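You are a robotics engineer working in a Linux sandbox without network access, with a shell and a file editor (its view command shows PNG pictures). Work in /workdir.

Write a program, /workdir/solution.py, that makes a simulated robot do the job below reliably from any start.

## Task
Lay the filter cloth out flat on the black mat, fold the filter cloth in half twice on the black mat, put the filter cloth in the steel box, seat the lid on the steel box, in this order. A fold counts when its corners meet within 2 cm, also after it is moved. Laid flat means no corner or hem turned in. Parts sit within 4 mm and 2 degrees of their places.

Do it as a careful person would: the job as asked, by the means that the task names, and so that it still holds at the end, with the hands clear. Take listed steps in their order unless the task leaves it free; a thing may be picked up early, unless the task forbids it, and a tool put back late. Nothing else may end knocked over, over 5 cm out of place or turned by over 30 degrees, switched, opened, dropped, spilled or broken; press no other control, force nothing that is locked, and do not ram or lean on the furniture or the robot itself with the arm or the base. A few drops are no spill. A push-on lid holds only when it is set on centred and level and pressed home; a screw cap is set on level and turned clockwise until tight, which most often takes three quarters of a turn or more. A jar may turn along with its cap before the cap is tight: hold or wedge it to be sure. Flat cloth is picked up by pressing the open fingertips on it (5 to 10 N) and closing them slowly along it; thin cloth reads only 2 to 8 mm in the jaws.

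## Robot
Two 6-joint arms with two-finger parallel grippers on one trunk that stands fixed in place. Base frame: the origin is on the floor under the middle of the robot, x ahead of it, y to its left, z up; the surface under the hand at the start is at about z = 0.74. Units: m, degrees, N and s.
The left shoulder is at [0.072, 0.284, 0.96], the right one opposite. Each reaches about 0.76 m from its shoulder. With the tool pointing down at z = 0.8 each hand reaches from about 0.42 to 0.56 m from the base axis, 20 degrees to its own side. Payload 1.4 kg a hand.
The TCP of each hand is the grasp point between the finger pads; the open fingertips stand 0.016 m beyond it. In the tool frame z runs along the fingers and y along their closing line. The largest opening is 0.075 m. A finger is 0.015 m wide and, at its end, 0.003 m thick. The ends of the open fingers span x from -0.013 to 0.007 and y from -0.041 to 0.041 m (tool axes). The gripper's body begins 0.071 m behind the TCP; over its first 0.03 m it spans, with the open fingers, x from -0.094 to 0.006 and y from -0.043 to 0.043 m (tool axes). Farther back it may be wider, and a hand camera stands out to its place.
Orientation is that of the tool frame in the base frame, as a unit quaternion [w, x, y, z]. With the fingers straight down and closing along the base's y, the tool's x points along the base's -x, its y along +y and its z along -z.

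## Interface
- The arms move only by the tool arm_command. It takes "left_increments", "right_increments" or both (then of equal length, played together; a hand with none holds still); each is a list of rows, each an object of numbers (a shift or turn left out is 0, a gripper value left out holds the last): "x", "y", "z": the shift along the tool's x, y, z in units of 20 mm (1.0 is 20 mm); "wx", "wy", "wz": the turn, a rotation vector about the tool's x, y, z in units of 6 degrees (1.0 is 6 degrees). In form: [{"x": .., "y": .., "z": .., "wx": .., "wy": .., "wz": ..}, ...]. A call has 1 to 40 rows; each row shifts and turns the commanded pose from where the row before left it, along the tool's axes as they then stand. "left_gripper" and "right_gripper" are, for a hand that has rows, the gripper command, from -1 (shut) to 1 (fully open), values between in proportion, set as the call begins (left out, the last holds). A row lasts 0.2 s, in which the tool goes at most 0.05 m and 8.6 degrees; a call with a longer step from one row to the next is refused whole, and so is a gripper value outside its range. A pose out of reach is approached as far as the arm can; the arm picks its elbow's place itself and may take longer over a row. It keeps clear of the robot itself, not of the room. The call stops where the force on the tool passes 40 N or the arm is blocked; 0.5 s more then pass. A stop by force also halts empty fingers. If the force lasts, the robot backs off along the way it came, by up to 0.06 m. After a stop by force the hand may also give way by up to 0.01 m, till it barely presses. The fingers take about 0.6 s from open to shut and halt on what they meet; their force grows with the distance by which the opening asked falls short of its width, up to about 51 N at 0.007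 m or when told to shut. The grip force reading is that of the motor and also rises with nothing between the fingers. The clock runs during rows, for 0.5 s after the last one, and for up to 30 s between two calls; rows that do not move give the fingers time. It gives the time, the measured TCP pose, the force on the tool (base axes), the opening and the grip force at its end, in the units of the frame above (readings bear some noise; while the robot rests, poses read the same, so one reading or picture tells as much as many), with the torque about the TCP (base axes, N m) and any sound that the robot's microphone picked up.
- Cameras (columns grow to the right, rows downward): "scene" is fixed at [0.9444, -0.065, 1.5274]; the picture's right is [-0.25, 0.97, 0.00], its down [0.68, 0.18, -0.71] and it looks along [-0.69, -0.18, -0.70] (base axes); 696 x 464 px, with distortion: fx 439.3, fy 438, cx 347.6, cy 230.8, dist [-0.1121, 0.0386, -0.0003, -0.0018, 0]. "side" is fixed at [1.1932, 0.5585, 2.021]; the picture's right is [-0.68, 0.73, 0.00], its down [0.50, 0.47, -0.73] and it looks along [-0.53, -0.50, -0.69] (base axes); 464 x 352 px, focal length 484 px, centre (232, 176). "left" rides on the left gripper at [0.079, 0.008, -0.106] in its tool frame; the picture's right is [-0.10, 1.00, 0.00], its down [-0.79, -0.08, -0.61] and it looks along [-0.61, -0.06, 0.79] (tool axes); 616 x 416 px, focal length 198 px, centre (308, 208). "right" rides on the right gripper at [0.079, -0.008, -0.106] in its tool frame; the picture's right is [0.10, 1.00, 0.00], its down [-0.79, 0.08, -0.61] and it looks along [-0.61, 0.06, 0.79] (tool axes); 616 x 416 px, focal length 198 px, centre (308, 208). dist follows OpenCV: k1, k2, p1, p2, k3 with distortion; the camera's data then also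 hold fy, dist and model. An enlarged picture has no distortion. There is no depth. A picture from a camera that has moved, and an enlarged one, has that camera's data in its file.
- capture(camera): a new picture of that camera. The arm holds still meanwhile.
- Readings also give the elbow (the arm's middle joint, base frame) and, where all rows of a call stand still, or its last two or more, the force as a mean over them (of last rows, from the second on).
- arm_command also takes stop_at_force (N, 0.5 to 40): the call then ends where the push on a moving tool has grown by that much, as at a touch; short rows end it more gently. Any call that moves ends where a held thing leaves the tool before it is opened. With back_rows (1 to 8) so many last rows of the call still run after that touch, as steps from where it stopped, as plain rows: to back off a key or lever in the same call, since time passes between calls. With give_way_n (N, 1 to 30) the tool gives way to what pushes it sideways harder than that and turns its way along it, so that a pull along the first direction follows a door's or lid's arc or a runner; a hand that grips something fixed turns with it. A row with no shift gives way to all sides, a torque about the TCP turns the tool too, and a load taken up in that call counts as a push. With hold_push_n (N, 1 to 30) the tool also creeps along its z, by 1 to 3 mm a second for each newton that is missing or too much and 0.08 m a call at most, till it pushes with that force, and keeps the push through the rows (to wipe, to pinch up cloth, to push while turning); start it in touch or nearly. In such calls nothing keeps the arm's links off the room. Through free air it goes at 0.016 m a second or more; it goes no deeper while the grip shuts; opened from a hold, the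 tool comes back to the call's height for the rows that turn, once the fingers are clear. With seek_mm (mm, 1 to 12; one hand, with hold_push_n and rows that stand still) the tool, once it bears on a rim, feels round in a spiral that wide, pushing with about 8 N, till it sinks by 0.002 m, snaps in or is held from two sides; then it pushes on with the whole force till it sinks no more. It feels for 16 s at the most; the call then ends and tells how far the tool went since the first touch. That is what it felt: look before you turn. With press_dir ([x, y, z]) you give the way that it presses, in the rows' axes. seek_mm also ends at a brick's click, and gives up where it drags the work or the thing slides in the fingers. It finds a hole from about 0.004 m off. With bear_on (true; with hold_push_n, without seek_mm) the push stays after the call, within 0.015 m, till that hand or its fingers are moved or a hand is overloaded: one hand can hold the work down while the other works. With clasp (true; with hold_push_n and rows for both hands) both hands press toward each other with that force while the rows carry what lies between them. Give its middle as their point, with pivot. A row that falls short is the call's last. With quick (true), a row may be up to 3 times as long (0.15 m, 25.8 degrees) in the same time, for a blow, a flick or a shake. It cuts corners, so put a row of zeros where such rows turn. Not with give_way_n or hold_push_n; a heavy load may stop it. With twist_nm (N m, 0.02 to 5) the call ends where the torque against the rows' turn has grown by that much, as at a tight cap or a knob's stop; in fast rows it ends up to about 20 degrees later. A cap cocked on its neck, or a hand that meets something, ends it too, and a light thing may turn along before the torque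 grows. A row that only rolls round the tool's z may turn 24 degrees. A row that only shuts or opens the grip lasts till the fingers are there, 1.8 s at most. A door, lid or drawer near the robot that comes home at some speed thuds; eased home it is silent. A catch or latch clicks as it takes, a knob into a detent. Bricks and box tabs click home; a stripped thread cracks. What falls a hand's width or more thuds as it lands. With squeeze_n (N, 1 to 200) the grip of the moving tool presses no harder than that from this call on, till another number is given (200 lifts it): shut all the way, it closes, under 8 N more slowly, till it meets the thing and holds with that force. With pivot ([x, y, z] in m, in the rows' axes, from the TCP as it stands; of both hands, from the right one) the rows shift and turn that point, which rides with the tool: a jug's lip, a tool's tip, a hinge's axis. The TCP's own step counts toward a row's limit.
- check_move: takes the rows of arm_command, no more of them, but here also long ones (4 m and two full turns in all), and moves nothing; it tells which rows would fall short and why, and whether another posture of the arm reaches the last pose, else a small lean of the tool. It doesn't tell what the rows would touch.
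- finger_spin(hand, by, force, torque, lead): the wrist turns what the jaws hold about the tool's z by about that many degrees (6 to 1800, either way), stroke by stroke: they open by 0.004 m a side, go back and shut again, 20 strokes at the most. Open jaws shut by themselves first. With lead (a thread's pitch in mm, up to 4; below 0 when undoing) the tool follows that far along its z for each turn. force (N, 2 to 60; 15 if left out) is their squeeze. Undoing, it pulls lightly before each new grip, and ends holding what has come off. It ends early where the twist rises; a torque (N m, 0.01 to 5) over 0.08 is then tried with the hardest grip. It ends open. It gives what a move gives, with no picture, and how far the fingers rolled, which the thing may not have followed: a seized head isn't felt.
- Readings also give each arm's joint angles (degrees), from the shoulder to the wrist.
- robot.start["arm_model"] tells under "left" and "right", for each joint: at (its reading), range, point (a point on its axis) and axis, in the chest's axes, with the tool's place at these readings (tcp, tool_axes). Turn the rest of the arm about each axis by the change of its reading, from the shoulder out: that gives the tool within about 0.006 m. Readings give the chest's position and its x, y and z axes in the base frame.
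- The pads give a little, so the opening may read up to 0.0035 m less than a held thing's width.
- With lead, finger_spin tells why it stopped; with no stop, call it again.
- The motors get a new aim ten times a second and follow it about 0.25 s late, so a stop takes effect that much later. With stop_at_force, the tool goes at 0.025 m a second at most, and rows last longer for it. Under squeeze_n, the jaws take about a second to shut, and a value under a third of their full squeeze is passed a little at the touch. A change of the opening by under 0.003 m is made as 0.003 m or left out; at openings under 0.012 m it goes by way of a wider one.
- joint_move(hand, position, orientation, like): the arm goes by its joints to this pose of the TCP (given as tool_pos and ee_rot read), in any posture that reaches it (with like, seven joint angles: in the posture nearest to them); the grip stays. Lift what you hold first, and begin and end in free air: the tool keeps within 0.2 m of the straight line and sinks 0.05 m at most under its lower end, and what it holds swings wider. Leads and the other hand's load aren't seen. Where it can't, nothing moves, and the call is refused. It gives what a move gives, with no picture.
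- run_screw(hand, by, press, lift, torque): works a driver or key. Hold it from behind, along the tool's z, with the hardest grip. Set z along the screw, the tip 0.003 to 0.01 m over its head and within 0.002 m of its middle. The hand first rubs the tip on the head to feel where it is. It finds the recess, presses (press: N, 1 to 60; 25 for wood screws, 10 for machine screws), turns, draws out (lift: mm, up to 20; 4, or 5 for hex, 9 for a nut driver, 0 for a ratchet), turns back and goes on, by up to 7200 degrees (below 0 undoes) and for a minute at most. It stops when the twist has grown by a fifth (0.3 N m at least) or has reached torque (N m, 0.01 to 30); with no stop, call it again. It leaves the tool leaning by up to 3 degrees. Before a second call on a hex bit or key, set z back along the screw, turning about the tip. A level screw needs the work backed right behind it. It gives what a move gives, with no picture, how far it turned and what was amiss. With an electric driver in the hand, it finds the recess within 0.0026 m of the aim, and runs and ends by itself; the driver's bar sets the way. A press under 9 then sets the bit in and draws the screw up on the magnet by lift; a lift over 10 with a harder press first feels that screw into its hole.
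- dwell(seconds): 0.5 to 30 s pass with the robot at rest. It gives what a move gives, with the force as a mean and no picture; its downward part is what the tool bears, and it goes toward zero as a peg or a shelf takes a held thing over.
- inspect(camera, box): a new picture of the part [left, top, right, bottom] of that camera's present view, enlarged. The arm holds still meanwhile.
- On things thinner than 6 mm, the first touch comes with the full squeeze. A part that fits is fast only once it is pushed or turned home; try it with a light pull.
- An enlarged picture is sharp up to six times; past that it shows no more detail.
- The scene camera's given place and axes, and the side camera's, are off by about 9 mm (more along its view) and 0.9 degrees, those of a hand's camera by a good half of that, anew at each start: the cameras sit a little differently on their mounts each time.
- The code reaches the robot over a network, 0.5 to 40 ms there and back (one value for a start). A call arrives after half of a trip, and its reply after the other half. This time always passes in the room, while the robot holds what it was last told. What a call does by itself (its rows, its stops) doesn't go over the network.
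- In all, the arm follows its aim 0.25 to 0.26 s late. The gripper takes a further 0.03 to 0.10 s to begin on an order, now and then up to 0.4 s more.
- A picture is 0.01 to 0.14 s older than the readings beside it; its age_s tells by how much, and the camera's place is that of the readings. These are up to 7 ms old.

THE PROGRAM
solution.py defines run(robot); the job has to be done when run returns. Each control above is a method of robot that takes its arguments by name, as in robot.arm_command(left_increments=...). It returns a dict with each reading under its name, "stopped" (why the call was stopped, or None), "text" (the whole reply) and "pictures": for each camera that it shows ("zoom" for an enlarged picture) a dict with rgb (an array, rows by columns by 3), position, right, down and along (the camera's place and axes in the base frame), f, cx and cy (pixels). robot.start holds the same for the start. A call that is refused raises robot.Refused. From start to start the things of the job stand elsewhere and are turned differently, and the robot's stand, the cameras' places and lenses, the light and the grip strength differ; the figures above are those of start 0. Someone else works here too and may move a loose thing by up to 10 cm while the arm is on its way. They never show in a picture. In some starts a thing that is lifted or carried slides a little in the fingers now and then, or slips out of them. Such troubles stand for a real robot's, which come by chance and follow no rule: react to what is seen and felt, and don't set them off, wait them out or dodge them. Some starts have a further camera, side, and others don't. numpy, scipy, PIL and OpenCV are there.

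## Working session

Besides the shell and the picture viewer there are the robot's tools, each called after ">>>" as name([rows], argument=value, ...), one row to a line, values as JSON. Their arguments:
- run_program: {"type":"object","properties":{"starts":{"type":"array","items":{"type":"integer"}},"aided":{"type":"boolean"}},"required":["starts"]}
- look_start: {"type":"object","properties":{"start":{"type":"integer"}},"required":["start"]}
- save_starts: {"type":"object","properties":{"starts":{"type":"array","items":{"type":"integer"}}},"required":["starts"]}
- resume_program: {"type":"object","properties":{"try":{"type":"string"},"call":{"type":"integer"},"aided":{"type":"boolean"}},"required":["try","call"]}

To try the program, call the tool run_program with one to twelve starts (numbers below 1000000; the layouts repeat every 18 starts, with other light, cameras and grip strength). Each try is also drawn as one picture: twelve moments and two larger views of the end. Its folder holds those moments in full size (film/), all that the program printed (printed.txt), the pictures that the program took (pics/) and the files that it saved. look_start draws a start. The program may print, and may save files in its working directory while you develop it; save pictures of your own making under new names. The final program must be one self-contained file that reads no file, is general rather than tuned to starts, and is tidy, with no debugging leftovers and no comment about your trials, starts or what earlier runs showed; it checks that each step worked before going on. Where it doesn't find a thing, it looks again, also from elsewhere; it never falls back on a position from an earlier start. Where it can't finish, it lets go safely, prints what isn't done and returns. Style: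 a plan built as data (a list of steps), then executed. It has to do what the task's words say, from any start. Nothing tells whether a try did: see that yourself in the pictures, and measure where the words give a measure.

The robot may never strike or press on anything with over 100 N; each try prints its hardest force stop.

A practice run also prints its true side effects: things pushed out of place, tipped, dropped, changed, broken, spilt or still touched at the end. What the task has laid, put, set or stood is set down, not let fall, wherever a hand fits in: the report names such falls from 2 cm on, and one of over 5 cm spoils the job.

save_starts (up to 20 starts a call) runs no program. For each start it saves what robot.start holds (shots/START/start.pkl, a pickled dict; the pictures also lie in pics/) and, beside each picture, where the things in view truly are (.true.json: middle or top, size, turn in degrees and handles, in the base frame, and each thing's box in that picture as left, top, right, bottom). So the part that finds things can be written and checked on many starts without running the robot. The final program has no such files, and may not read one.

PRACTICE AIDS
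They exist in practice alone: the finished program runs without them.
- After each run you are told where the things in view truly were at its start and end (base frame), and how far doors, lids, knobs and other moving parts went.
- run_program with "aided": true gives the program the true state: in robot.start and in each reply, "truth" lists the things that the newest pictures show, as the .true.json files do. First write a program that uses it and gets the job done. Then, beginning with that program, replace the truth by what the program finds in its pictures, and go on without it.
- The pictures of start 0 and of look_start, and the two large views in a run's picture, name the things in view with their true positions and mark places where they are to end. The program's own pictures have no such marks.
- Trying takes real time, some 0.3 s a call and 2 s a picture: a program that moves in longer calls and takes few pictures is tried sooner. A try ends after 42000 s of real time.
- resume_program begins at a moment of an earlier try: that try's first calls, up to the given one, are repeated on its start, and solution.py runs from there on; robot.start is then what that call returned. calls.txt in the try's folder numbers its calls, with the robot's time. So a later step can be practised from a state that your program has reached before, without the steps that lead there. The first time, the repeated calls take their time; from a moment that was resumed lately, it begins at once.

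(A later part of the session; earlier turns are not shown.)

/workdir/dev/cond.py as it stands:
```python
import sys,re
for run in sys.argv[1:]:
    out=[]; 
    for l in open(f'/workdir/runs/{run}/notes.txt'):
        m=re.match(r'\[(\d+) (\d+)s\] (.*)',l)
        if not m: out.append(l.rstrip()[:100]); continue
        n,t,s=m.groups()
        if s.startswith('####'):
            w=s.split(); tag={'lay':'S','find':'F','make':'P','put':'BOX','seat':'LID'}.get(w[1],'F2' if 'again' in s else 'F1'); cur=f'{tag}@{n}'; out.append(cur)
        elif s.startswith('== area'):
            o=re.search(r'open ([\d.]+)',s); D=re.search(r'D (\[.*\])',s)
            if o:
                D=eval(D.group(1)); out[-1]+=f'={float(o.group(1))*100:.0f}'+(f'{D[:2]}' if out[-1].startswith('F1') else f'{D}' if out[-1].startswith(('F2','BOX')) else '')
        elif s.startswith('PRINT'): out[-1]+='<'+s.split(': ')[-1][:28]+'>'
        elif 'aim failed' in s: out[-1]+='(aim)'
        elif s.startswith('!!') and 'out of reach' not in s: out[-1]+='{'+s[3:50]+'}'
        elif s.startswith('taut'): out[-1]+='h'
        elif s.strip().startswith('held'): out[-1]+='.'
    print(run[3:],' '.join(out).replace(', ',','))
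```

>>> run_program(starts=[1,2,4,5,7,8,10,12,13,14,15,17], aided=true)

```text
start 1: the program ran to its end; ended at 188 s after 135 calls; force stops 0; side effects: none; picture: runs/024_start1/film.png
truly, at the start (base frame, m): filter cloth middle [0.336, 0.196, 0.759], its own corners [[0.384, 0.274, 0.742], [0.355, 0.116, 0.743], [0.354, 0.059, 0.743], [0.232, 0.208, 0.741]], 28% lying open; black mat top [0.43, -0.07, 0.742], turned -90.0 degrees; cloth box top [0.33, -0.387, 0.744], turned -90.0 degrees; steel lid middle [0.659, -0.388, 0.757], turned -176.0 degrees; steel box middle [0.33, -0.387, 0.765], turned -90.0 degrees
truly, at the end (base frame, m): filter cloth middle [0.431, -0.031, 0.745], its own corners [[0.297, -0.191, 0.771], [0.586, -0.187, 0.743], [0.563, 0.127, 0.743], [0.282, 0.099, 0.753]], 90% lying open; black mat top [0.43, -0.07, 0.742], turned -90.0 degrees; cloth box top [0.33, -0.387, 0.744], turned -90.0 degrees; steel lid middle [0.659, -0.388, 0.757], turned -176.0 degrees; steel box middle [0.33, -0.387, 0.765], turned -90.0 degrees

start 2: the program ran to its end; ended at 314 s after 247 calls; force stops 0; side effects: none; picture: runs/024_start2/film.png
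truly, at the start (base frame, m): filter cloth middle [0.433, 0.255, 0.755], its own corners [[0.466, 0.332, 0.743], [0.505, 0.214, 0.741], [0.466, 0.142, 0.741], [0.308, 0.277, 0.741]], 27% lying open; black mat top [0.53, -0.07, 0.742], turned -90.0 degrees; cloth box top [0.43, -0.387, 0.744], turned -90.0 degrees; steel lid middle [0.683, -0.403, 0.757], turned -106.0 degrees; steel box middle [0.43, -0.387, 0.765], turned -90.0 degrees
truly, at the end (base frame, m): filter cloth middle [0.475, -0.102, 0.752], its own corners [[0.578, -0.063, 0.747], [0.503, 0.037, 0.743], [0.525, 0.026, 0.748], [0.568, -0.227, 0.754]], 37% lying open; black mat top [0.53, -0.07, 0.742], turned -90.0 degrees; cloth box top [0.43, -0.387, 0.744], turned -90.0 degrees; steel lid middle [0.683, -0.403, 0.757], turned -106.0 degrees; steel box middle [0.43, -0.387, 0.765], turned -90.0 degrees

start 4: the program ran to its end; ended at 306 s after 242 calls; force stops 0; side effects: none; picture: runs/024_start4/film.png
truly, at the start (base frame, m): filter cloth middle [0.426, 0.224, 0.759], its own corners [[0.469, 0.3, 0.742], [0.477, 0.153, 0.749], [0.457, 0.109, 0.743], [0.357, 0.251, 0.741]], 27% lying open; black mat top [0.53, -0.07, 0.742], turned -90.0 degrees; cloth box top [0.43, -0.387, 0.744], turned -90.0 degrees; steel lid middle [0.706, -0.343, 0.758], turned 3.0 degrees; steel box middle [0.43, -0.387, 0.765], turned -90.0 degrees
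truly, at the end (base frame, m): filter cloth middle [0.474, -0.1, 0.751], its own corners [[0.52, 0.027, 0.743], [0.495, 0.039, 0.743], [0.586, -0.144, 0.749], [0.599, -0.175, 0.75]], 36% lying open; black mat top [0.53, -0.07, 0.742], turned -90.0 degrees; cloth box top [0.43, -0.387, 0.744], turned -90.0 degrees; steel lid middle [0.706, -0.343, 0.758], turned 3.0 degrees; steel box middle [0.43, -0.387, 0.765], turned -90.0 degrees

start 5: the program ran to its end; ended at 190 s after 146 calls; force stops 0; side effects: none; picture: runs/024_start5/film.png
truly, at the start (base frame, m): filter cloth middle [0.428, 0.245, 0.755], its own corners [[0.451, 0.319, 0.742], [0.494, 0.209, 0.741], [0.464, 0.128, 0.743], [0.287, 0.281, 0.741]], 29% lying open; black mat top [0.48, -0.02, 0.742], turned -90.0 degrees; cloth box top [0.38, -0.337, 0.744], turned -90.0 degrees; steel lid middle [0.647, -0.348, 0.757], turned 171.0 degrees; steel box middle [0.38, -0.337, 0.765], turned -90.0 degrees
truly, at the end (base frame, m): filter cloth middle [0.45, 0.014, 0.751], its own corners [[0.634, -0.102, 0.751], [0.498, 0.017, 0.743], [0.342, 0.211, 0.75], [0.52, -0.003, 0.747]], 34% lying open; black mat top [0.48, -0.02, 0.742], turned -90.0 degrees; cloth box top [0.38, -0.337, 0.744], turned -90.0 degrees; steel lid middle [0.647, -0.348, 0.757], turned 171.0 degrees; steel box middle [0.38, -0.337, 0.765], turned -90.0 degrees

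start 7: the program ran to its end; ended at 347 s after 289 calls; force stops 0; side effects: none; picture: runs/024_start7/film.png
truly, at the start (base frame, m): filter cloth middle [0.343, 0.367, 0.756], its own corners [[0.364, 0.458, 0.742], [0.421, 0.341, 0.741], [0.404, 0.249, 0.741], [0.205, 0.378, 0.741]], 30% lying open; black mat top [0.43, 0.03, 0.742], turned -90.0 degrees; cloth box top [0.33, -0.287, 0.744], turned -90.0 degrees; steel lid middle [0.623, -0.29, 0.757], turned -103.0 degrees; steel box middle [0.33, -0.287, 0.765], turned -90.0 degrees
truly, at the end (base frame, m): filter cloth middle [0.441, 0.073, 0.748], its own corners [[0.423, 0.178, 0.745], [0.328, 0.197, 0.749], [0.608, 0.044, 0.755], [0.58, 0.111, 0.748]], 48% lying open; black mat top [0.43, 0.03, 0.742], turned -90.0 degrees; cloth box top [0.33, -0.287, 0.744], turned -90.0 degrees; steel lid middle [0.623, -0.29, 0.757], turned -103.0 degrees; steel box middle [0.33, -0.287, 0.765], turned -90.0 degrees

start 8: the program ran to its end; ended at 317 s after 252 calls; force stops 0; side effects: none; picture: runs/024_start8/film.png
truly, at the start (base frame, m): filter cloth middle [0.433, 0.312, 0.757], its own corners [[0.473, 0.395, 0.742], [0.509, 0.26, 0.744], [0.479, 0.2, 0.743], [0.339, 0.329, 0.741]], 28% lying open; black mat top [0.48, 0.03, 0.742], turned -90.0 degrees; cloth box top [0.38, -0.287, 0.744], turned -90.0 degrees; steel lid middle [0.678, -0.251, 0.758], turned -132.0 degrees; steel box middle [0.38, -0.287, 0.765], turned -90.0 degrees
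truly, at the end (base frame, m): filter cloth middle [0.42, 0.039, 0.747], its own corners [[0.481, 0.134, 0.743], [0.479, 0.121, 0.743], [0.507, 0.108, 0.743], [0.496, 0.123, 0.747]], 28% lying open; black mat top [0.48, 0.03, 0.742], turned -90.0 degrees; cloth box top [0.38, -0.287, 0.744], turned -90.0 degrees; steel lid middle [0.678, -0.251, 0.758], turned -132.0 degrees; steel box middle [0.38, -0.287, 0.765], turned -90.0 degrees

start 10: the program ran to its end; ended at 326 s after 259 calls; force stops 0; side effects: none; picture: runs/024_start10/film.png
truly, at the start (base frame, m): filter cloth middle [0.313, 0.327, 0.757], its own corners [[0.341, 0.419, 0.743], [0.386, 0.278, 0.741], [0.375, 0.209, 0.743], [0.198, 0.303, 0.741]], 27% lying open; black mat top [0.43, 0.03, 0.742], turned -90.0 degrees; cloth box top [0.33, -0.287, 0.744], turned -90.0 degrees; steel lid middle [0.639, -0.254, 0.758], turned 104.0 degrees; steel box middle [0.33, -0.287, 0.765], turned -90.0 degrees
truly, at the end (base frame, m): filter cloth middle [0.418, 0.08, 0.751], its own corners [[0.595, 0.043, 0.749], [0.557, 0.102, 0.744], [0.369, 0.225, 0.744], [0.308, 0.178, 0.749]], 43% lying open; black mat top [0.43, 0.03, 0.742], turned -90.0 degrees; cloth box top [0.33, -0.287, 0.744], turned -90.0 degrees; steel lid middle [0.639, -0.254, 0.758], turned 104.0 degrees; steel box middle [0.33, -0.287, 0.765], turned -90.0 degrees

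start 12: the program ran to its end; ended at 329 s after 266 calls; force stops 0; side effects: none; picture: runs/024_start12/film.png
truly, at the start (base frame, m): filter cloth middle [0.421, 0.213, 0.758], its own corners [[0.411, 0.322, 0.744], [0.511, 0.198, 0.753], [0.506, 0.154, 0.751], [0.361, 0.16, 0.743]], 28% lying open; black mat top [0.48, -0.02, 0.742], turned -90.0 degrees; cloth box top [0.38, -0.337, 0.744], turned -90.0 degrees; steel lid middle [0.667, -0.355, 0.757], turned -13.0 degrees; steel box middle [0.38, -0.337, 0.765], turned -90.0 degrees
truly, at the end (base frame, m): filter cloth middle [0.43, -0.006, 0.749], its own corners [[0.523, 0.062, 0.744], [0.495, 0.072, 0.753], [0.475, 0.076, 0.749], [0.474, 0.086, 0.748]], 28% lying open; black mat top [0.48, -0.02, 0.742], turned -90.0 degrees; cloth box top [0.38, -0.337, 0.744], turned -90.0 degrees; steel lid middle [0.667, -0.355, 0.757], turned -13.0 degrees; steel box middle [0.38, -0.337, 0.765], turned -90.0 degrees

start 13: the program ran to its end; ended at 278 s after 232 calls; force stops 0; side effects: none; picture: runs/024_start13/film.png
truly, at the start (base frame, m): filter cloth middle [0.429, 0.252, 0.758], its own corners [[0.464, 0.34, 0.743], [0.502, 0.197, 0.741], [0.467, 0.133, 0.743], [0.354, 0.272, 0.741]], 25% lying open; black mat top [0.48, -0.02, 0.742], turned -90.0 degrees; cloth box top [0.38, -0.337, 0.744], turned -90.0 degrees; steel lid middle [0.643, -0.302, 0.758], turned -8.0 degrees; steel box middle [0.38, -0.337, 0.765], turned -90.0 degrees
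truly, at the end (base frame, m): filter cloth middle [0.453, 0.027, 0.749], its own corners [[0.409, 0.114, 0.743], [0.617, 0.023, 0.746], [0.605, 0.064, 0.743], [0.411, 0.142, 0.743]], 44% lying open; black mat top [0.48, -0.02, 0.742], turned -90.0 degrees; cloth box top [0.38, -0.337, 0.744], turned -90.0 degrees; steel lid middle [0.643, -0.302, 0.758], turned -8.0 degrees; steel box middle [0.38, -0.337, 0.765], turned -90.0 degrees

start 14: the program ran to its end; ended at 188 s after 143 calls; force stops 0; side effects: none; picture: runs/024_start14/film.png
truly, at the start (base frame, m): filter cloth middle [0.302, 0.295, 0.757], its own corners [[0.348, 0.389, 0.743], [0.377, 0.239, 0.759], [0.358, 0.192, 0.741], [0.203, 0.298, 0.741]], 29% lying open; black mat top [0.43, -0.07, 0.742], turned -90.0 degrees; cloth box top [0.33, -0.387, 0.744], turned -90.0 degrees; steel lid middle [0.608, -0.395, 0.757], turned 176.0 degrees; steel box middle [0.33, -0.387, 0.765], turned -90.0 degrees
truly, at the end (base frame, m): filter cloth middle [0.423, -0.029, 0.744], its own corners [[0.6, -0.166, 0.743], [0.298, -0.205, 0.743], [0.323, 0.099, 0.743], [0.554, 0.137, 0.741]], 91% lying open; black mat top [0.43, -0.07, 0.742], turned -90.0 degrees; cloth box top [0.33, -0.387, 0.744], turned -90.0 degrees; steel lid middle [0.608, -0.395, 0.757], turned 176.0 degrees; steel box middle [0.33, -0.387, 0.765], turned -90.0 degrees

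start 15: the program ran to its end; ended at 262 s after 213 calls; force stops 0; side effects: none; picture: runs/024_start15/film.png
truly, at the start (base frame, m): filter cloth middle [0.392, 0.264, 0.757], its own corners [[0.423, 0.333, 0.742], [0.46, 0.213, 0.741], [0.408, 0.143, 0.741], [0.335, 0.298, 0.741]], 22% lying open; black mat top [0.48, -0.07, 0.742], turned -90.0 degrees; cloth box top [0.38, -0.387, 0.744], turned -90.0 degrees; steel lid middle [0.644, -0.39, 0.757], turned 85.0 degrees; steel box middle [0.38, -0.387, 0.765], turned -90.0 degrees
truly, at the end (base frame, m): filter cloth middle [0.457, -0.029, 0.747], its own corners [[0.636, -0.046, 0.745], [0.611, 0.008, 0.745], [0.414, 0.096, 0.743], [0.342, 0.073, 0.743]], 47% lying open; black mat top [0.48, -0.07, 0.742], turned -90.0 degrees; cloth box top [0.38, -0.387, 0.744], turned -90.0 degrees; steel lid middle [0.644, -0.39, 0.757], turned 85.0 degrees; steel box middle [0.38, -0.387, 0.765], turned -90.0 degrees

start 17: the program ran to its end; ended at 194 s after 143 calls; force stops 0; side effects: none; picture: runs/024_start17/film.png
truly, at the start (base frame, m): filter cloth middle [0.399, 0.304, 0.757], its own corners [[0.391, 0.382, 0.743], [0.477, 0.292, 0.741], [0.479, 0.201, 0.743], [0.255, 0.291, 0.741]], 29% lying open; black mat top [0.48, 0.03, 0.742], turned -90.0 degrees; cloth box top [0.38, -0.287, 0.744], turned -90.0 degrees; steel lid middle [0.642, -0.254, 0.758], turned -76.0 degrees; steel box middle [0.38, -0.287, 0.765], turned -90.0 degrees
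truly, at the end (base frame, m): filter cloth middle [0.485, 0.094, 0.752], its own corners [[0.337, 0.265, 0.755], [0.49, 0.096, 0.743], [0.615, -0.078, 0.744], [0.461, 0.08, 0.743]], 37% lying open; black mat top [0.48, 0.03, 0.742], turned -90.0 degrees; cloth box top [0.38, -0.287, 0.744], turned -90.0 degrees; steel lid middle [0.642, -0.254, 0.758], turned -76.0 degrees; steel box middle [0.38, -0.287, 0.765], turned -90.0 degrees
```

```bash
cd /workdir; python3 dev/cond.py $(cd runs; ls -d 024_*) | cut -c1-220; for s in 1 5 7 10 13 15; do echo "=== $s"; grep -e TRIAL -e 'no pose' -e Error runs/024_start$s/notes.txt | sed 's/, /,/g' | cut -c1-260; done
```

```text
_start1 F@12=28 S@26.=29 S@45.=35 S@64.=38 S@83.h=39 S@109.h=90
_start10 F@12=27 S@26.=33 S@45.h=35 S@72.h=70 S@97.h=100 F1@126.=45[10,27] F2@167=43[70,77,225,260,290,317]
_start12 F@12=28 S@26.=43 S@45.h=48 S@75.h=95 S@103.h=100 F1@129{stopped in row 3 (right hand): the held thing l}..=50[19,23] F2@182{stopped in row 3 (right hand): the held thing l}..=28[10,21,26,31,50,55]
_start13 F@12=25 S@26.=31 S@45.h=77 S@71.h=97 F1@99{stopped in row 3 (right hand): the held thing l}..=50[2,13] F2@151=44[28,43,202,209,227,238]
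_start14 F@12=29 S@26.=41 S@45.h=67 S@71.{stopped in row 4 (right hand): the held thing l}..=67 S@118.h=91
_start15 F@12=22 S@26.=38 S@45.h=68 S@70.h=99 F1@97.=50[7,27] F2@130{stopped in row 1 (left hand): the held thing le}=47[60,76,216,264,277,317]
_start17 F@12=29 S@26.=38 S@45.h=35 S@70.h=31 S@97.h=52 S@124.=37
_start2 F@12=27 S@26.=34 S@45.h=55 S@71.h=52 S@96.h=98 F1@123.=50[6,21] F2@164{stopped in row 3 (right hand): the held thing l}..=37[25,104,125,164,257,272]
_start4 F@12=27 S@26.=34 S@45.h=97 S@72.h=98 F1@100{stopped in row 3 (right hand): the held thing l}.{stopped in row 3 (right hand): the held thing l}..=51[5,14] F2@172.=36[28,34,183,204,217,238]
_start5 F@12=29 S@26.=36 S@45.h=51 S@75.h=51 S@101.h=52 S@127.=34
_start7 F@12=30 S@26.=37 S@45.h=78 S@70.h=86 S@96.h=97 F1@120{stopped in row 3 (right hand): the held thing l}.{stopped in row 3 (right hand): the held thing l}..=49[5,15] F2@191{stopped in row 5 (left hand): the held th
_start8 F@12=28 S@26.=41 S@45.h=49 S@74.h=96 S@100...h=99 F1@154.=51[4,4] F2@192.=28[13,18,19,19,31,37]
=== 1
=== 5
=== 7
[204 248s] TRIAL off0 press5 open30 inset5(2) tilt42 z4.7 F9 w0/0 pic203 hem [[25,18],[12,26],[5,1],[7,2]] closed [-2,-2,0,3] lifted [-2,-2,0,3]
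[219 267s] TRIAL off-50 press12 open30 inset0(2) tilt0 z0.1 F17 w19/17 pic218 hem [[23,18],[10,27],[4,1],[4,3]] closed [12,-18,0,10] lifted [12,-25,0,28]
[234 284s] TRIAL off-100 press12 open30 inset16(18) tilt0 z-0.5 F16 w21/21 pic233 hem [[-19,9],[11,14],[-13,1],[4,3]] closed [0,0,22,0] lifted [0,0,38,0]
[249 302s] TRIAL off40 press12 open45 inset8(7) tilt30 z3.5 F16 w21/21 pic248 hem [[-18,9],[12,14],[-19,1],[5,5]] closed [-29,-2,-1,0] lifted [-39,-1,-1,0]
[264 320s] TRIAL off-25 press22 open30 inset4(2) tilt30 z1.7 F25 w21/21 pic263 hem [[-29,3],[10,13],[-18,1],[5,5]] closed [0,0,-1,0] lifted [-6,0,-1,0]
[279 337s] TRIAL off-75 press2 open30 inset3(4) tilt20 z2.7 F10 w21/21 pic278 hem [[-39,6],[8,13],[-27,1],[3,6]] closed [0,0,10,1] lifted [0,0,47,1]
=== 10
[178 221s] TRIAL off0 press12 open30 inset16(14) tilt30 z4.4 F16 w20/20 pic177 hem [[6,6],[5,7],[36,2],[16,7]] closed [-1,-17,0,15] lifted [-1,-35,2,33]
[192 238s] TRIAL off-50 press22 open30 inset16(15) tilt30 z3.3 F27 w20/20 pic191 hem [[-21,4],[3,7],[-11,6],[34,7]] closed [0,0,32,1] lifted [0,0,31,1]
[206 259s] TRIAL off-100 press12 open30 inset4(3) tilt-0 z-0.4 F17 w20/18 pic205 hem [[-28,4],[-4,7],[-28,6],[26,7]] closed [0,0,17,3] lifted [0,0,17,1]
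[220 280s] TRIAL off40 press22 open30 inset16(16) tilt0 z-0.8 F28 w17/17 pic219 hem [[-15,4],[9,7],[-13,5],[40,7]] closed [-7,0,0,-1] lifted [-27,0,-1,-1]
[235 297s] TRIAL off-25 press5 open30 inset7(4) tilt30 z4.9 F11 w20/20 pic234 hem [[-26,3],[6,7],[-18,4],[35,7]] closed [0,0,5,-1] lifted [0,0,27,-1]
[249 316s] TRIAL off-75 press12 open60 inset16(17) tilt0 z0.7 F20 w27/27 pic248 hem [[-32,3],[1,7],[-41,4],[30,7]] closed [0,0,-5,0] lifted [0,0,-7,1]
=== 13
[163 196s] TRIAL off0 press22 open30 inset16(19) tilt0 z-1.9 F28 w24/24 pic162 hem [[1,1],[3,2],[15,7],[18,18]] closed [0,-14,0,11] lifted [-1,-32,0,25]
[178 213s] TRIAL off-50 press5 open30 inset4(1) tilt30 z2.9 F10 w0/0 pic177 hem [[-23,1],[0,4],[-6,2],[14,7]] closed [0,0,0,0] lifted [0,0,0,0]
[193 232s] TRIAL off-100 press22 open60 inset16(13) tilt30 z2.6 F27 w33/33 pic192 hem [[-26,1],[-3,4],[-10,2],[10,7]] closed [0,0,35,27] lifted [-10,-15,36,73]
[196 237s] no pose 0.040
[208 249s] TRIAL off-25 press12 open30 inset2(-1) tilt42 z3.1 F16 w18/18 pic207 hem [[-29,1],[-10,4],[8,1],[-14,15]] closed [0,0,0,1] lifted [-6,0,0,0]
[222 269s] TRIAL off-75 press12 open20 inset10(8) tilt30 z5.3 F17 w0/0 pic221 hem [[-43,1],[-13,4],[5,1],[-17,14]] closed [0,0,0,3] lifted [0,0,0,0]
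=== 15
[143 178s] TRIAL off0 press5 open30 inset5(2) tilt42 z-0.3 F9 w2/0 pic142 hem [[0,3],[2,7],[26,1],[3,5]] closed [0,0,0,0] lifted [0,0,0,0]
[158 196s] TRIAL off-50 press12 open30 inset0(0) tilt0 z-4.0 F18 w15/13 pic157 hem [[-1,3],[2,7],[26,1],[3,3]] closed [0,-12,0,18] lifted [0,-22,-1,32]
[173 218s] TRIAL off-100 press12 open30 inset16(17) tilt0 z-3.5 F17 w20/20 pic172 hem [[-6,3],[-26,6],[-22,1],[21,1]] closed [0,0,8,0] lifted [0,0,3,0]
[176 223s] no pose 0.040
[188 236s] TRIAL off-25 press22 open30 inset4(2) tilt30 z-5.5 F24 w22/20 pic187 hem [[0,3],[-20,6],[-20,1],[25,1]] closed [0,0,-2,0] lifted [0,-18,10,0]
[203 252s] TRIAL off-75 press2 open30 inset3(5) tilt20 z0.7 F9 w22/22 pic202 hem [[-4,3],[-41,3],[-31,1],[21,1]] closed [0,0,18,0] lifted [0,0,41,0]
```

```bash
cd /workdir; for s in 2 4 8 12; do echo "=== $s"; sed -n '/fold the cloth in half 1/,$p' runs/024_start$s/notes.txt | grep -v -e anchor -e 'out of reach' -e THINGS -e '  miss' -e '  line' -e shape -e 'span \[' -e boxed -e folded_| cut -c1-200 | sed 's/corners(fwd,left,z)//; s/, /,/g'; done 2>&1
```

```text
=== 2
[123 164s] #### fold the cloth in half 1
[143 185s] press l [-61. 186.] in 2 face -88 tilt 0 z0 off -0,-0 F13 | press r [ -51. -135.] in -178 face -88 tilt 0 z-1 off -1,2 F10 |
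[145 188s]   swept w68 lag -0 z0.3 w72 lag -1 z-1.2
[148 189s]    held l w64 z9 pinch 0 tool [[28,-140,9]] r w68 z10 pinch 1 tool [[-11,-138,10]]
[152 196s]    hanging tips z [178,184] span 0.295 w [64,16]  [[-9,164,29],[17,153,29],[1,-153,27],[6,-169,34]] D [18,28,307,318,322,333]
[155 200s]    laid tips z [14,8] span 0.295 w [64,16]  [[151,160,2],[151,154,5],[131,-155,8],[145,-170,9]] D [6,20,310,315,324,330]
[164 207s] == area 0.0491 open 0.500 top 0.760 [[-141,168,2],[-136,167,5],[156,25,9],[136,19,8]] D [6,21,310,315,325,330]
[164 207s] #### fold the cloth in half again 1
[164 207s] gap 0.037
[184 227s] press l [ 14. 100.] in -115 face -25 tilt 16 z4 off -1,-4 F9 | press r [-57. -39.] in 155 face 65 tilt 28 z3 off -3,0 F12 |
[185 230s]   swept w24 lag 9 z3.8 w0 lag 2 z3.2
[186 232s] !! stopped in row 3 (right hand): the held thing left the tool; the commanded pose is now the measured one
[188 232s]    held l w20 z16 pinch 27 tool [[-129,10,44],[142,33,-37]] r w0 z8 pinch -2 tool [[-114,-144,57],[-131,139,73]]
[201 245s] press r [-54. -41.] in 155 face 65 tilt 28 z2 off -3,-1 F11 |
[202 247s]   swept w40 lag -1 z3.0
[204 249s]    held r w20 z12 pinch 1 tool [[-107,-145,60],[-120,139,74]]
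[206 256s] LAY 50 45 0.080 pitch51 roll14
[208 256s]    hanging tips z [177,176] span 0.121 w [20,20]  [[-29,81,33],[-18,30,7],[49,70,31],[9,-32,9]] D [58,68,79,82,112,122]
[209 261s]     pitch47 roll39
[211 261s]    laid tips z [30,29] span 0.116 w [20,20]  [[116,88,1],[137,89,5],[197,-82,8],[203,-2,5]] D [21,80,112,125,181,188]
[212 267s] LAY 70 45 0.080 pitch65 roll5
[214 267s]    hanging tips z [181,184] span 0.118 w [20,20]  [[-77,8,1],[-18,78,35],[37,66,33],[-60,-78,1]] D [56,88,98,131,166,176]
[215 273s]     pitch60 roll30
[217 273s]    laid tips z [29,28] span 0.115 w [20,20]  [[114,104,1],[131,93,6],[194,-103,9],[204,-3,1]] D [21,101,121,140,206,222]
[218 278s] LAY 50 20 0.080 pitch50 roll15
[220 278s]    hanging tips z [183,178] span 0.121 w [20,20]  [[-13,87,37],[39,72,36],[-75,-2,1],[-67,-99,1]] D [54,97,114,140,197,204]
[221 284s]     pitch52 roll29
[223 284s]    laid tips z [27,29] span 0.117 w [20,20]  [[108,105,1],[132,91,5],[202,1,1],[194,-131,9]] D [28,113,132,140,230,251]
[224 289s] LAY 50 70 0.080 pitch49 roll15
[226 289s]    hanging tips z [178,182] span 0.119 w [20,20]  [[-69,0,1],[-16,79,33],[38,66,32],[-37,-126,1]] D [56,100,129,130,208,209]
[227 295s]     pitch44 roll49
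[229 295s]    laid tips z [32,28] span 0.115 w [20,20]  [[118,103,1],[135,89,5],[179,-148,10],[203,-1,1]] D [22,113,134,149,241,259]
[230 300s] LAY 50 45 0.000 pitch52 roll10
[232 300s]    hanging tips z [181,182] span 0.120 w [20,20]  [[-21,87,39],[37,66,34],[-5,-148,3],[3,-3,1]] D [62,83,101,145,220,238]
[233 305s]     pitch47 roll39
[235 305s]    laid tips z [31,29] span 0.117 w [20,20]  [[115,99,1],[136,88,5],[187,1,5],[177,-163,12]] D [24,101,122,164,254,269]
[238 307s]    down tips z [19,15] span 0.115 w [20,20]  [[113,103,1],[135,91,6],[188,2,5],[177,-162,12]] D [25,104,125,164,257,272]
[247 314s] == area 0.0344 open 0.370 top 0.774 [[48,7,5],[-27,107,1],[-5,96,6],[38,-157,12]] D [25,104,125,164,257,272]
=== 4
[100 134s] #### fold the cloth in half 1
[116 152s] press l [-70. 173.] in -1 face -91 tilt 0 z-1 off 1,1 F12 | press r [ -75. -147.] in 179 face -91 tilt 0 z-3 off 1,1 F10 |
[117 154s]   swept w20 lag 1 z-1.3 w0 lag -1 z-3.3
[118 156s] !! stopped in row 3 (right hand): the held thing left the tool; the commanded pose is now the measured one
[120 156s]    held l w18 z8 pinch -1 tool [[24,-143,-1]] r w0 z9 pinch 1 tool [[-5,-147,3]]
[137 173s] press r [ -75. -147.] in 179 face -91 tilt 0 z-3 off -2,-1 F10 |
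[138 175s]   swept w0 lag 4 z-3.0
[139 177s] !! stopped in row 3 (right hand): the held thing left the tool; the commanded pose is now the measured one
[140 177s]    held r w0 z10 pinch -4 tool [[-7,-153,3]]
[153 190s] press r [ -73. -146.] in 179 face -91 tilt 0 z-4 off -2,0 F11 |
[154 192s]   swept w23 lag 3 z-3.4
[156 193s]    held r w23 z10 pinch -3 tool [[-12,-144,1]]
[160 200s]    hanging tips z [178,168] span 0.300 w [18,23]  [[-11,166,29],[19,160,35],[-12,-150,27],[1,-157,28]] D [14,31,311,316,318,323]
[163 204s]    laid tips z [12,14] span 0.303 w [18,23]  [[144,159,14],[148,161,1],[141,-164,1],[143,-160,1]] D [5,14,319,321,324,325]
[172 211s] == area 0.0520 open 0.510 top 0.759 [[151,21,1],[-141,160,14],[-141,164,1],[148,25,1]] D [5,14,319,321,324,325]
[172 211s] #### fold the cloth in half again 1
[172 211s] gap 0.042
[195 235s] press l [11. 96.] in -117 face -27 tilt 12 z0 off 1,0 F10 | press r [-67. -46.] in 153 face 63 tilt 28 z0 off -3,-0 F11 |
[196 239s]   swept w20 lag 5 z0.5 w43 lag -3 z0.5
[199 241s]    held l w20 z29 pinch 31 tool [[-131,22,57],[-132,27,58]] r w20 z11 pinch 3 tool [[-124,136,69],[-111,-160,67]]
[201 248s] LAY 70 30 0.080 pitch67 roll-0
[203 248s]    hanging tips z [157,166] span 0.129 w [20,20]  [[-43,74,27],[28,61,5],[-87,-45,1],[-31,-15,1]] D [64,76,94,96,129,156]
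[204 253s]     pitch63 roll22
[206 253s]    laid tips z [28,28] span 0.127 w [20,20]  [[108,101,1],[141,82,1],[187,-45,1],[213,-59,13]] D [32,38,135,159,165,192]
[207 259s] LAY 35 45 0.080 pitch40 roll21
[209 259s]    hanging tips z [185,169] span 0.124 w [20,20]  [[-63,56,18],[-9,60,3],[-90,-48,1],[-42,-86,1]] D [56,61,109,135,145,149]
[210 264s]     pitch36 roll44
[212 264s]    laid tips z [31,27] span 0.126 w [20,20]  [[107,102,1],[131,90,1],[190,-46,1],[209,-85,1]] D [27,43,148,170,192,213]
[213 270s] LAY 0 45 0.080 pitch18 roll36
[215 270s]    hanging tips z [177,183] span 0.126 w [20,20]  [[-21,74,41],[-4,80,37],[-83,-74,1],[-20,-95,1]] D [18,66,166,174,176,178]
[216 275s]     pitch12 roll53
[218 275s]    laid tips z [30,27] span 0.124 w [20,20]  [[110,99,1],[129,92,1],[183,-58,1],[210,-93,1]] D [20,44,160,173,201,216]
[219 280s] LAY 70 45 0.000 pitch67 roll4
[221 280s]    hanging tips z [182,175] span 0.131 w [20,20]  [[-29,94,51],[20,88,34],[-21,-65,1],[3,-105,1]] D [47,52,162,167,197,208]
[222 285s]     pitch60 roll30
[224 285s]    laid tips z [28,28] span 0.127 w [20,20]  [[112,91,1],[150,72,1],[183,-66,2],[197,-104,13]] D [42,42,142,171,183,213]
[225 291s] LAY 70 45 0.080 pitch67 roll3
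[227 291s]    hanging tips z [171,182] span 0.128 w [20,20]  [[-34,68,31],[0,56,14],[-89,-91,1],[-15,-92,1]] D [39,74,150,164,171,173]
[228 296s]     pitch60 roll30
[230 296s]    laid tips z [30,28] span 0.127 w [20,20]  [[107,103,1],[132,91,1],[198,-76,8],[211,-106,8]] D [27,33,180,201,212,234]
[233 299s]    down tips z [15,16] span 0.127 w [20,20]  [[108,102,1],[132,89,1],[195,-83,8],[207,-114,8]] D [27,33,184,204,216,237]
[242 305s] == area 0.0330 open 0.360 top 0.772 [[-10,97,1],[-35,109,1],[56,-74,7],[69,-105,8]] D [28,34,183,204,217,238]
=== 8
[154 198s] #### fold the cloth in half 1
[172 215s] press l [-37. 178.] in 0 face -90 tilt 0 z-3 off -1,-1 F10 | press r [ -37. -149.] in -180 face -90 tilt 0 z-3 off -0,-1 F10 |
[173 218s]   swept w19 lag 1 z-2.4 w23 lag 7 z-2.4
[176 220s]    held l w19 z9 pinch -1 tool [[10,-142,9]] r w23 z10 pinch -7 tool [[-19,-147,9]]
[180 226s]    hanging tips z [175,166] span 0.302 w [19,23]  [[-9,168,30],[6,166,31],[0,-157,29],[1,-155,18]] D [11,14,321,323,324,325]
[183 230s]    laid tips z [11,3] span 0.300 w [19,23]  [[148,163,6],[149,162,2],[144,-162,2],[147,-160,1]] D [4,4,322,323,324,325]
[192 237s] == area 0.0514 open 0.510 top 0.754 [[146,19,2],[-143,167,6],[-142,167,2],[146,23,1]] D [4,4,322,323,324,325]
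[192 237s] #### fold the cloth in half again 1
[192 237s] gap 0.045
[205 249s] press l [  6. 100.] in -118 face -28 tilt 0 z-1 off 1,1 F9 | press r [-74. -41.] in 152 face 62 tilt 28 z1 off -3,1 F11 |
[206 252s]   swept w23 lag 8 z3.5 w46 lag 1 z1.8
[209 254s]    held l w23 z7 pinch 28 tool [[153,18,0],[153,21,3]] r w46 z11 pinch -1 tool [[-119,154,70],[-114,-158,70]]
[211 260s] LAY 35 45 0.080 pitch43 roll18
[213 260s]    hanging tips z [183,184] span 0.130 w [23,19]  [[-43,83,42],[-38,73,32],[0,99,63],[7,88,39]] D [15,27,48,50,50,56]
[214 265s]     pitch42 roll45
[216 265s]    laid tips z [32,31] span 0.122 w [23,19]  [[120,90,1],[128,98,1],[135,79,1],[143,85,3]] D [10,11,19,20,20,24]
[217 270s] LAY 50 0 0.080 pitch56 roll10
[219 270s]    hanging tips z [179,188] span 0.132 w [19,19]  [[-8,94,54],[15,82,37],[27,108,75],[35,92,56]] D [26,30,31,43,43,48]
[220 276s]     pitch56 roll-1
[222 276s]    laid tips z [30,31] span 0.124 w [23,19]  [[120,95,1],[132,95,1],[146,83,4],[153,69,1]] D [12,16,19,29,33,43]
[223 281s] LAY 50 45 0.040 pitch57 roll6
[225 281s]    hanging tips z [181,195] span 0.131 w [19,19]  [[-13,95,56],[29,77,38],[32,106,75],[40,89,56]] D [24,26,47,50,50,53]
[226 286s]     pitch54 roll41
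[228 286s]    laid tips z [32,29] span 0.124 w [19,19]  [[128,88,1],[131,97,1],[145,85,5],[156,70,1]] D [9,18,19,19,33,37]
[229 292s] LAY 85 20 0.080 pitch76 roll-0
[231 292s]    hanging tips z [178,192] span 0.132 w [19,19]  [[-17,66,29],[10,58,15],[20,80,41],[22,67,29]] D [18,21,31,35,39,41]
[232 298s]     pitch77 roll17
[234 298s]    laid tips z [28,31] span 0.125 w [19,19]  [[130,82,1],[136,90,1],[149,81,5],[155,69,1]] D [10,14,17,20,29,29]
[235 303s] LAY 50 45 0.080 pitch56 roll12
[237 303s]    hanging tips z [191,193] span 0.131 w [19,19]  [[-35,76,44],[4,71,27],[14,101,64],[20,87,45]] D [24,28,43,48,56,59]
[238 308s]     pitch53 roll41
[240 308s]    laid tips z [29,29] span 0.127 w [19,19]  [[129,85,1],[132,97,1],[145,86,5],[155,71,1]] D [12,17,18,18,30,35]
[243 311s]    down tips z [15,16] span 0.128 w [19,19]  [[129,82,1],[132,95,1],[146,84,5],[157,69,1]] D [13,18,19,19,31,37]
[252 317s] == area 0.0257 open 0.280 top 0.765 [[1,104,1],[-1,91,1],[27,78,1],[16,93,5]] D [13,18,19,19,31,37]
=== 12
[129 166s] #### fold the cloth in half 1
[146 184s] press l [-32. 199.] in 3 face -87 tilt 0 z-2 off 2,1 F10 | press r [ -17. -126.] in -177 face -87 tilt 0 z-2 off -1,2 F9 |
[147 186s]   swept w22 lag 1 z-2.1 w0 lag -1 z-2.7
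[148 188s] !! stopped in row 3 (right hand): the held thing left the tool; the commanded pose is now the measured one
[150 188s]    held l w22 z10 pinch -1 tool [[8,-133,2]] r w0 z6 pinch 1 tool [[-11,-154,8]]
[163 201s] press r [ -16. -126.] in -177 face -87 tilt 0 z-3 off -0,-1 F9 |
[164 202s]   swept w46 lag 5 z-2.9
[166 204s]    held r w18 z9 pinch -5 tool [[-19,-139,10]]
[170 210s]    hanging tips z [177,171] span 0.300 w [22,18]  [[-16,154,38],[4,166,29],[-22,-157,22],[2,-149,37]] D [25,29,303,311,315,324]
[173 214s]    laid tips z [13,7] span 0.299 w [22,18]  [[136,144,1],[150,162,5],[134,-155,10],[144,-168,1]] D [19,23,299,312,317,330]
[182 221s] == area 0.0513 open 0.500 top 0.753 [[151,20,1],[-134,148,1],[-144,168,5],[135,17,10]] D [19,23,299,312,317,330]
[182 221s] #### fold the cloth in half again 1
[182 221s] gap 0.042
[203 241s] press l [  5. 101.] in -116 face -26 tilt 0 z-1 off -2,2 F10 | press r [-68. -41.] in 154 face 64 tilt 28 z0 off -3,2 F12 |
[204 244s]   swept w22 lag 9 z2.9 w6 lag 2 z0.9
[205 246s] !! stopped in row 3 (right hand): the held thing left the tool; the commanded pose is now the measured one
[207 246s]    held l w22 z14 pinch 27 tool [[-135,19,1],[138,15,10]] r w2 z12 pinch -2 tool [[-114,133,73],[-123,-140,68]]
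[220 259s] press r [-64. -42.] in 154 face 64 tilt 28 z1 off -3,0 F11 |
[221 261s]   swept w26 lag 0 z0.5
[223 262s]    held r w35 z13 pinch -0 tool [[-106,137,70],[-116,-137,65]]
[225 268s] LAY 50 45 0.080 pitch59 roll10
[227 268s]    hanging tips z [203,188] span 0.120 w [22,19]  [[-51,96,69],[-2,90,60],[20,108,106],[40,66,44]] D [50,51,54,78,81,99]
[228 274s]     pitch53 roll39
[230 274s]    laid tips z [26,32] span 0.117 w [22,19]  [[113,96,9],[125,88,1],[130,70,12],[160,65,1]] D [16,22,31,33,43,57]
[231 279s] LAY 70 45 0.080 pitch76 roll2
[233 279s]    hanging tips z [179,184] span 0.117 w [22,19]  [[-35,80,41],[0,70,35],[26,95,70],[31,60,18]] D [36,37,50,62,69,72]
[234 285s]     pitch64 roll33
[236 285s]    laid tips z [27,29] span 0.117 w [22,19]  [[114,97,9],[123,90,1],[136,77,6],[158,72,1]] D [15,19,23,31,39,52]
[237 290s] LAY 50 20 0.080 pitch57 roll8
[239 290s]    hanging tips z [174,182] span 0.116 w [22,19]  [[-36,83,40],[-6,73,27],[20,99,72],[23,58,10]] D [34,36,58,66,70,74]
[240 295s]     pitch56 roll18
[242 295s]    laid tips z [29,32] span 0.118 w [22,19]  [[113,97,8],[116,90,1],[128,82,8],[156,71,1]] D [10,16,21,31,44,51]
[243 300s] LAY 50 70 0.080 pitch57 roll8
[245 300s]    hanging tips z [167,178] span 0.117 w [22,19]  [[-31,78,31],[9,68,21],[23,96,63],[34,54,5]] D [33,42,52,66,72,74]
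[246 306s]     pitch46 roll52
[248 306s]    laid tips z [28,30] span 0.119 w [22,19]  [[102,101,5],[131,89,1],[136,78,10],[158,68,2]] D [15,26,32,34,41,65]
[249 311s] LAY 50 45 0.000 pitch56 roll1
[251 311s]    hanging tips z [177,180] span 0.119 w [22,19]  [[-33,85,34],[-11,73,27],[15,93,66],[22,56,10]] D [25,41,51,58,66,68]
[252 316s]     pitch53 roll40
[254 316s]    laid tips z [28,29] span 0.117 w [22,19]  [[111,85,4],[113,95,4],[133,79,10],[161,67,2]] D [10,23,26,31,53,55]
[257 318s]    down tips z [19,16] span 0.114 w [22,19]  [[106,101,6],[107,90,8],[127,86,11],[156,76,3]] D [10,21,26,32,51,56]
[266 329s] == area 0.0259 open 0.280 top 0.774 [[43,82,2],[15,92,11],[-5,96,7],[-6,106,6]] D [10,21,26,31,50,55]
```

```bash
cd /workdir && ls && wc -l src/*
```

```text
dev
pics
runs
shots
solution.py
src
start0
   146 src/a_geometry.py
   173 src/b_pictures.py
   167 src/c_survey.py
   374 src/d_motion.py
    53 src/e_setup.py
   155 src/f_cloth_vision.py
   167 src/f_steel_vision.py
   246 src/g_cloth_hands.py
   290 src/h_cloth_steps.py
    43 src/i_box.py
   199 src/j_lid.py
    96 src/y_job.py
    11 src/z_run.py
  2120 total
```

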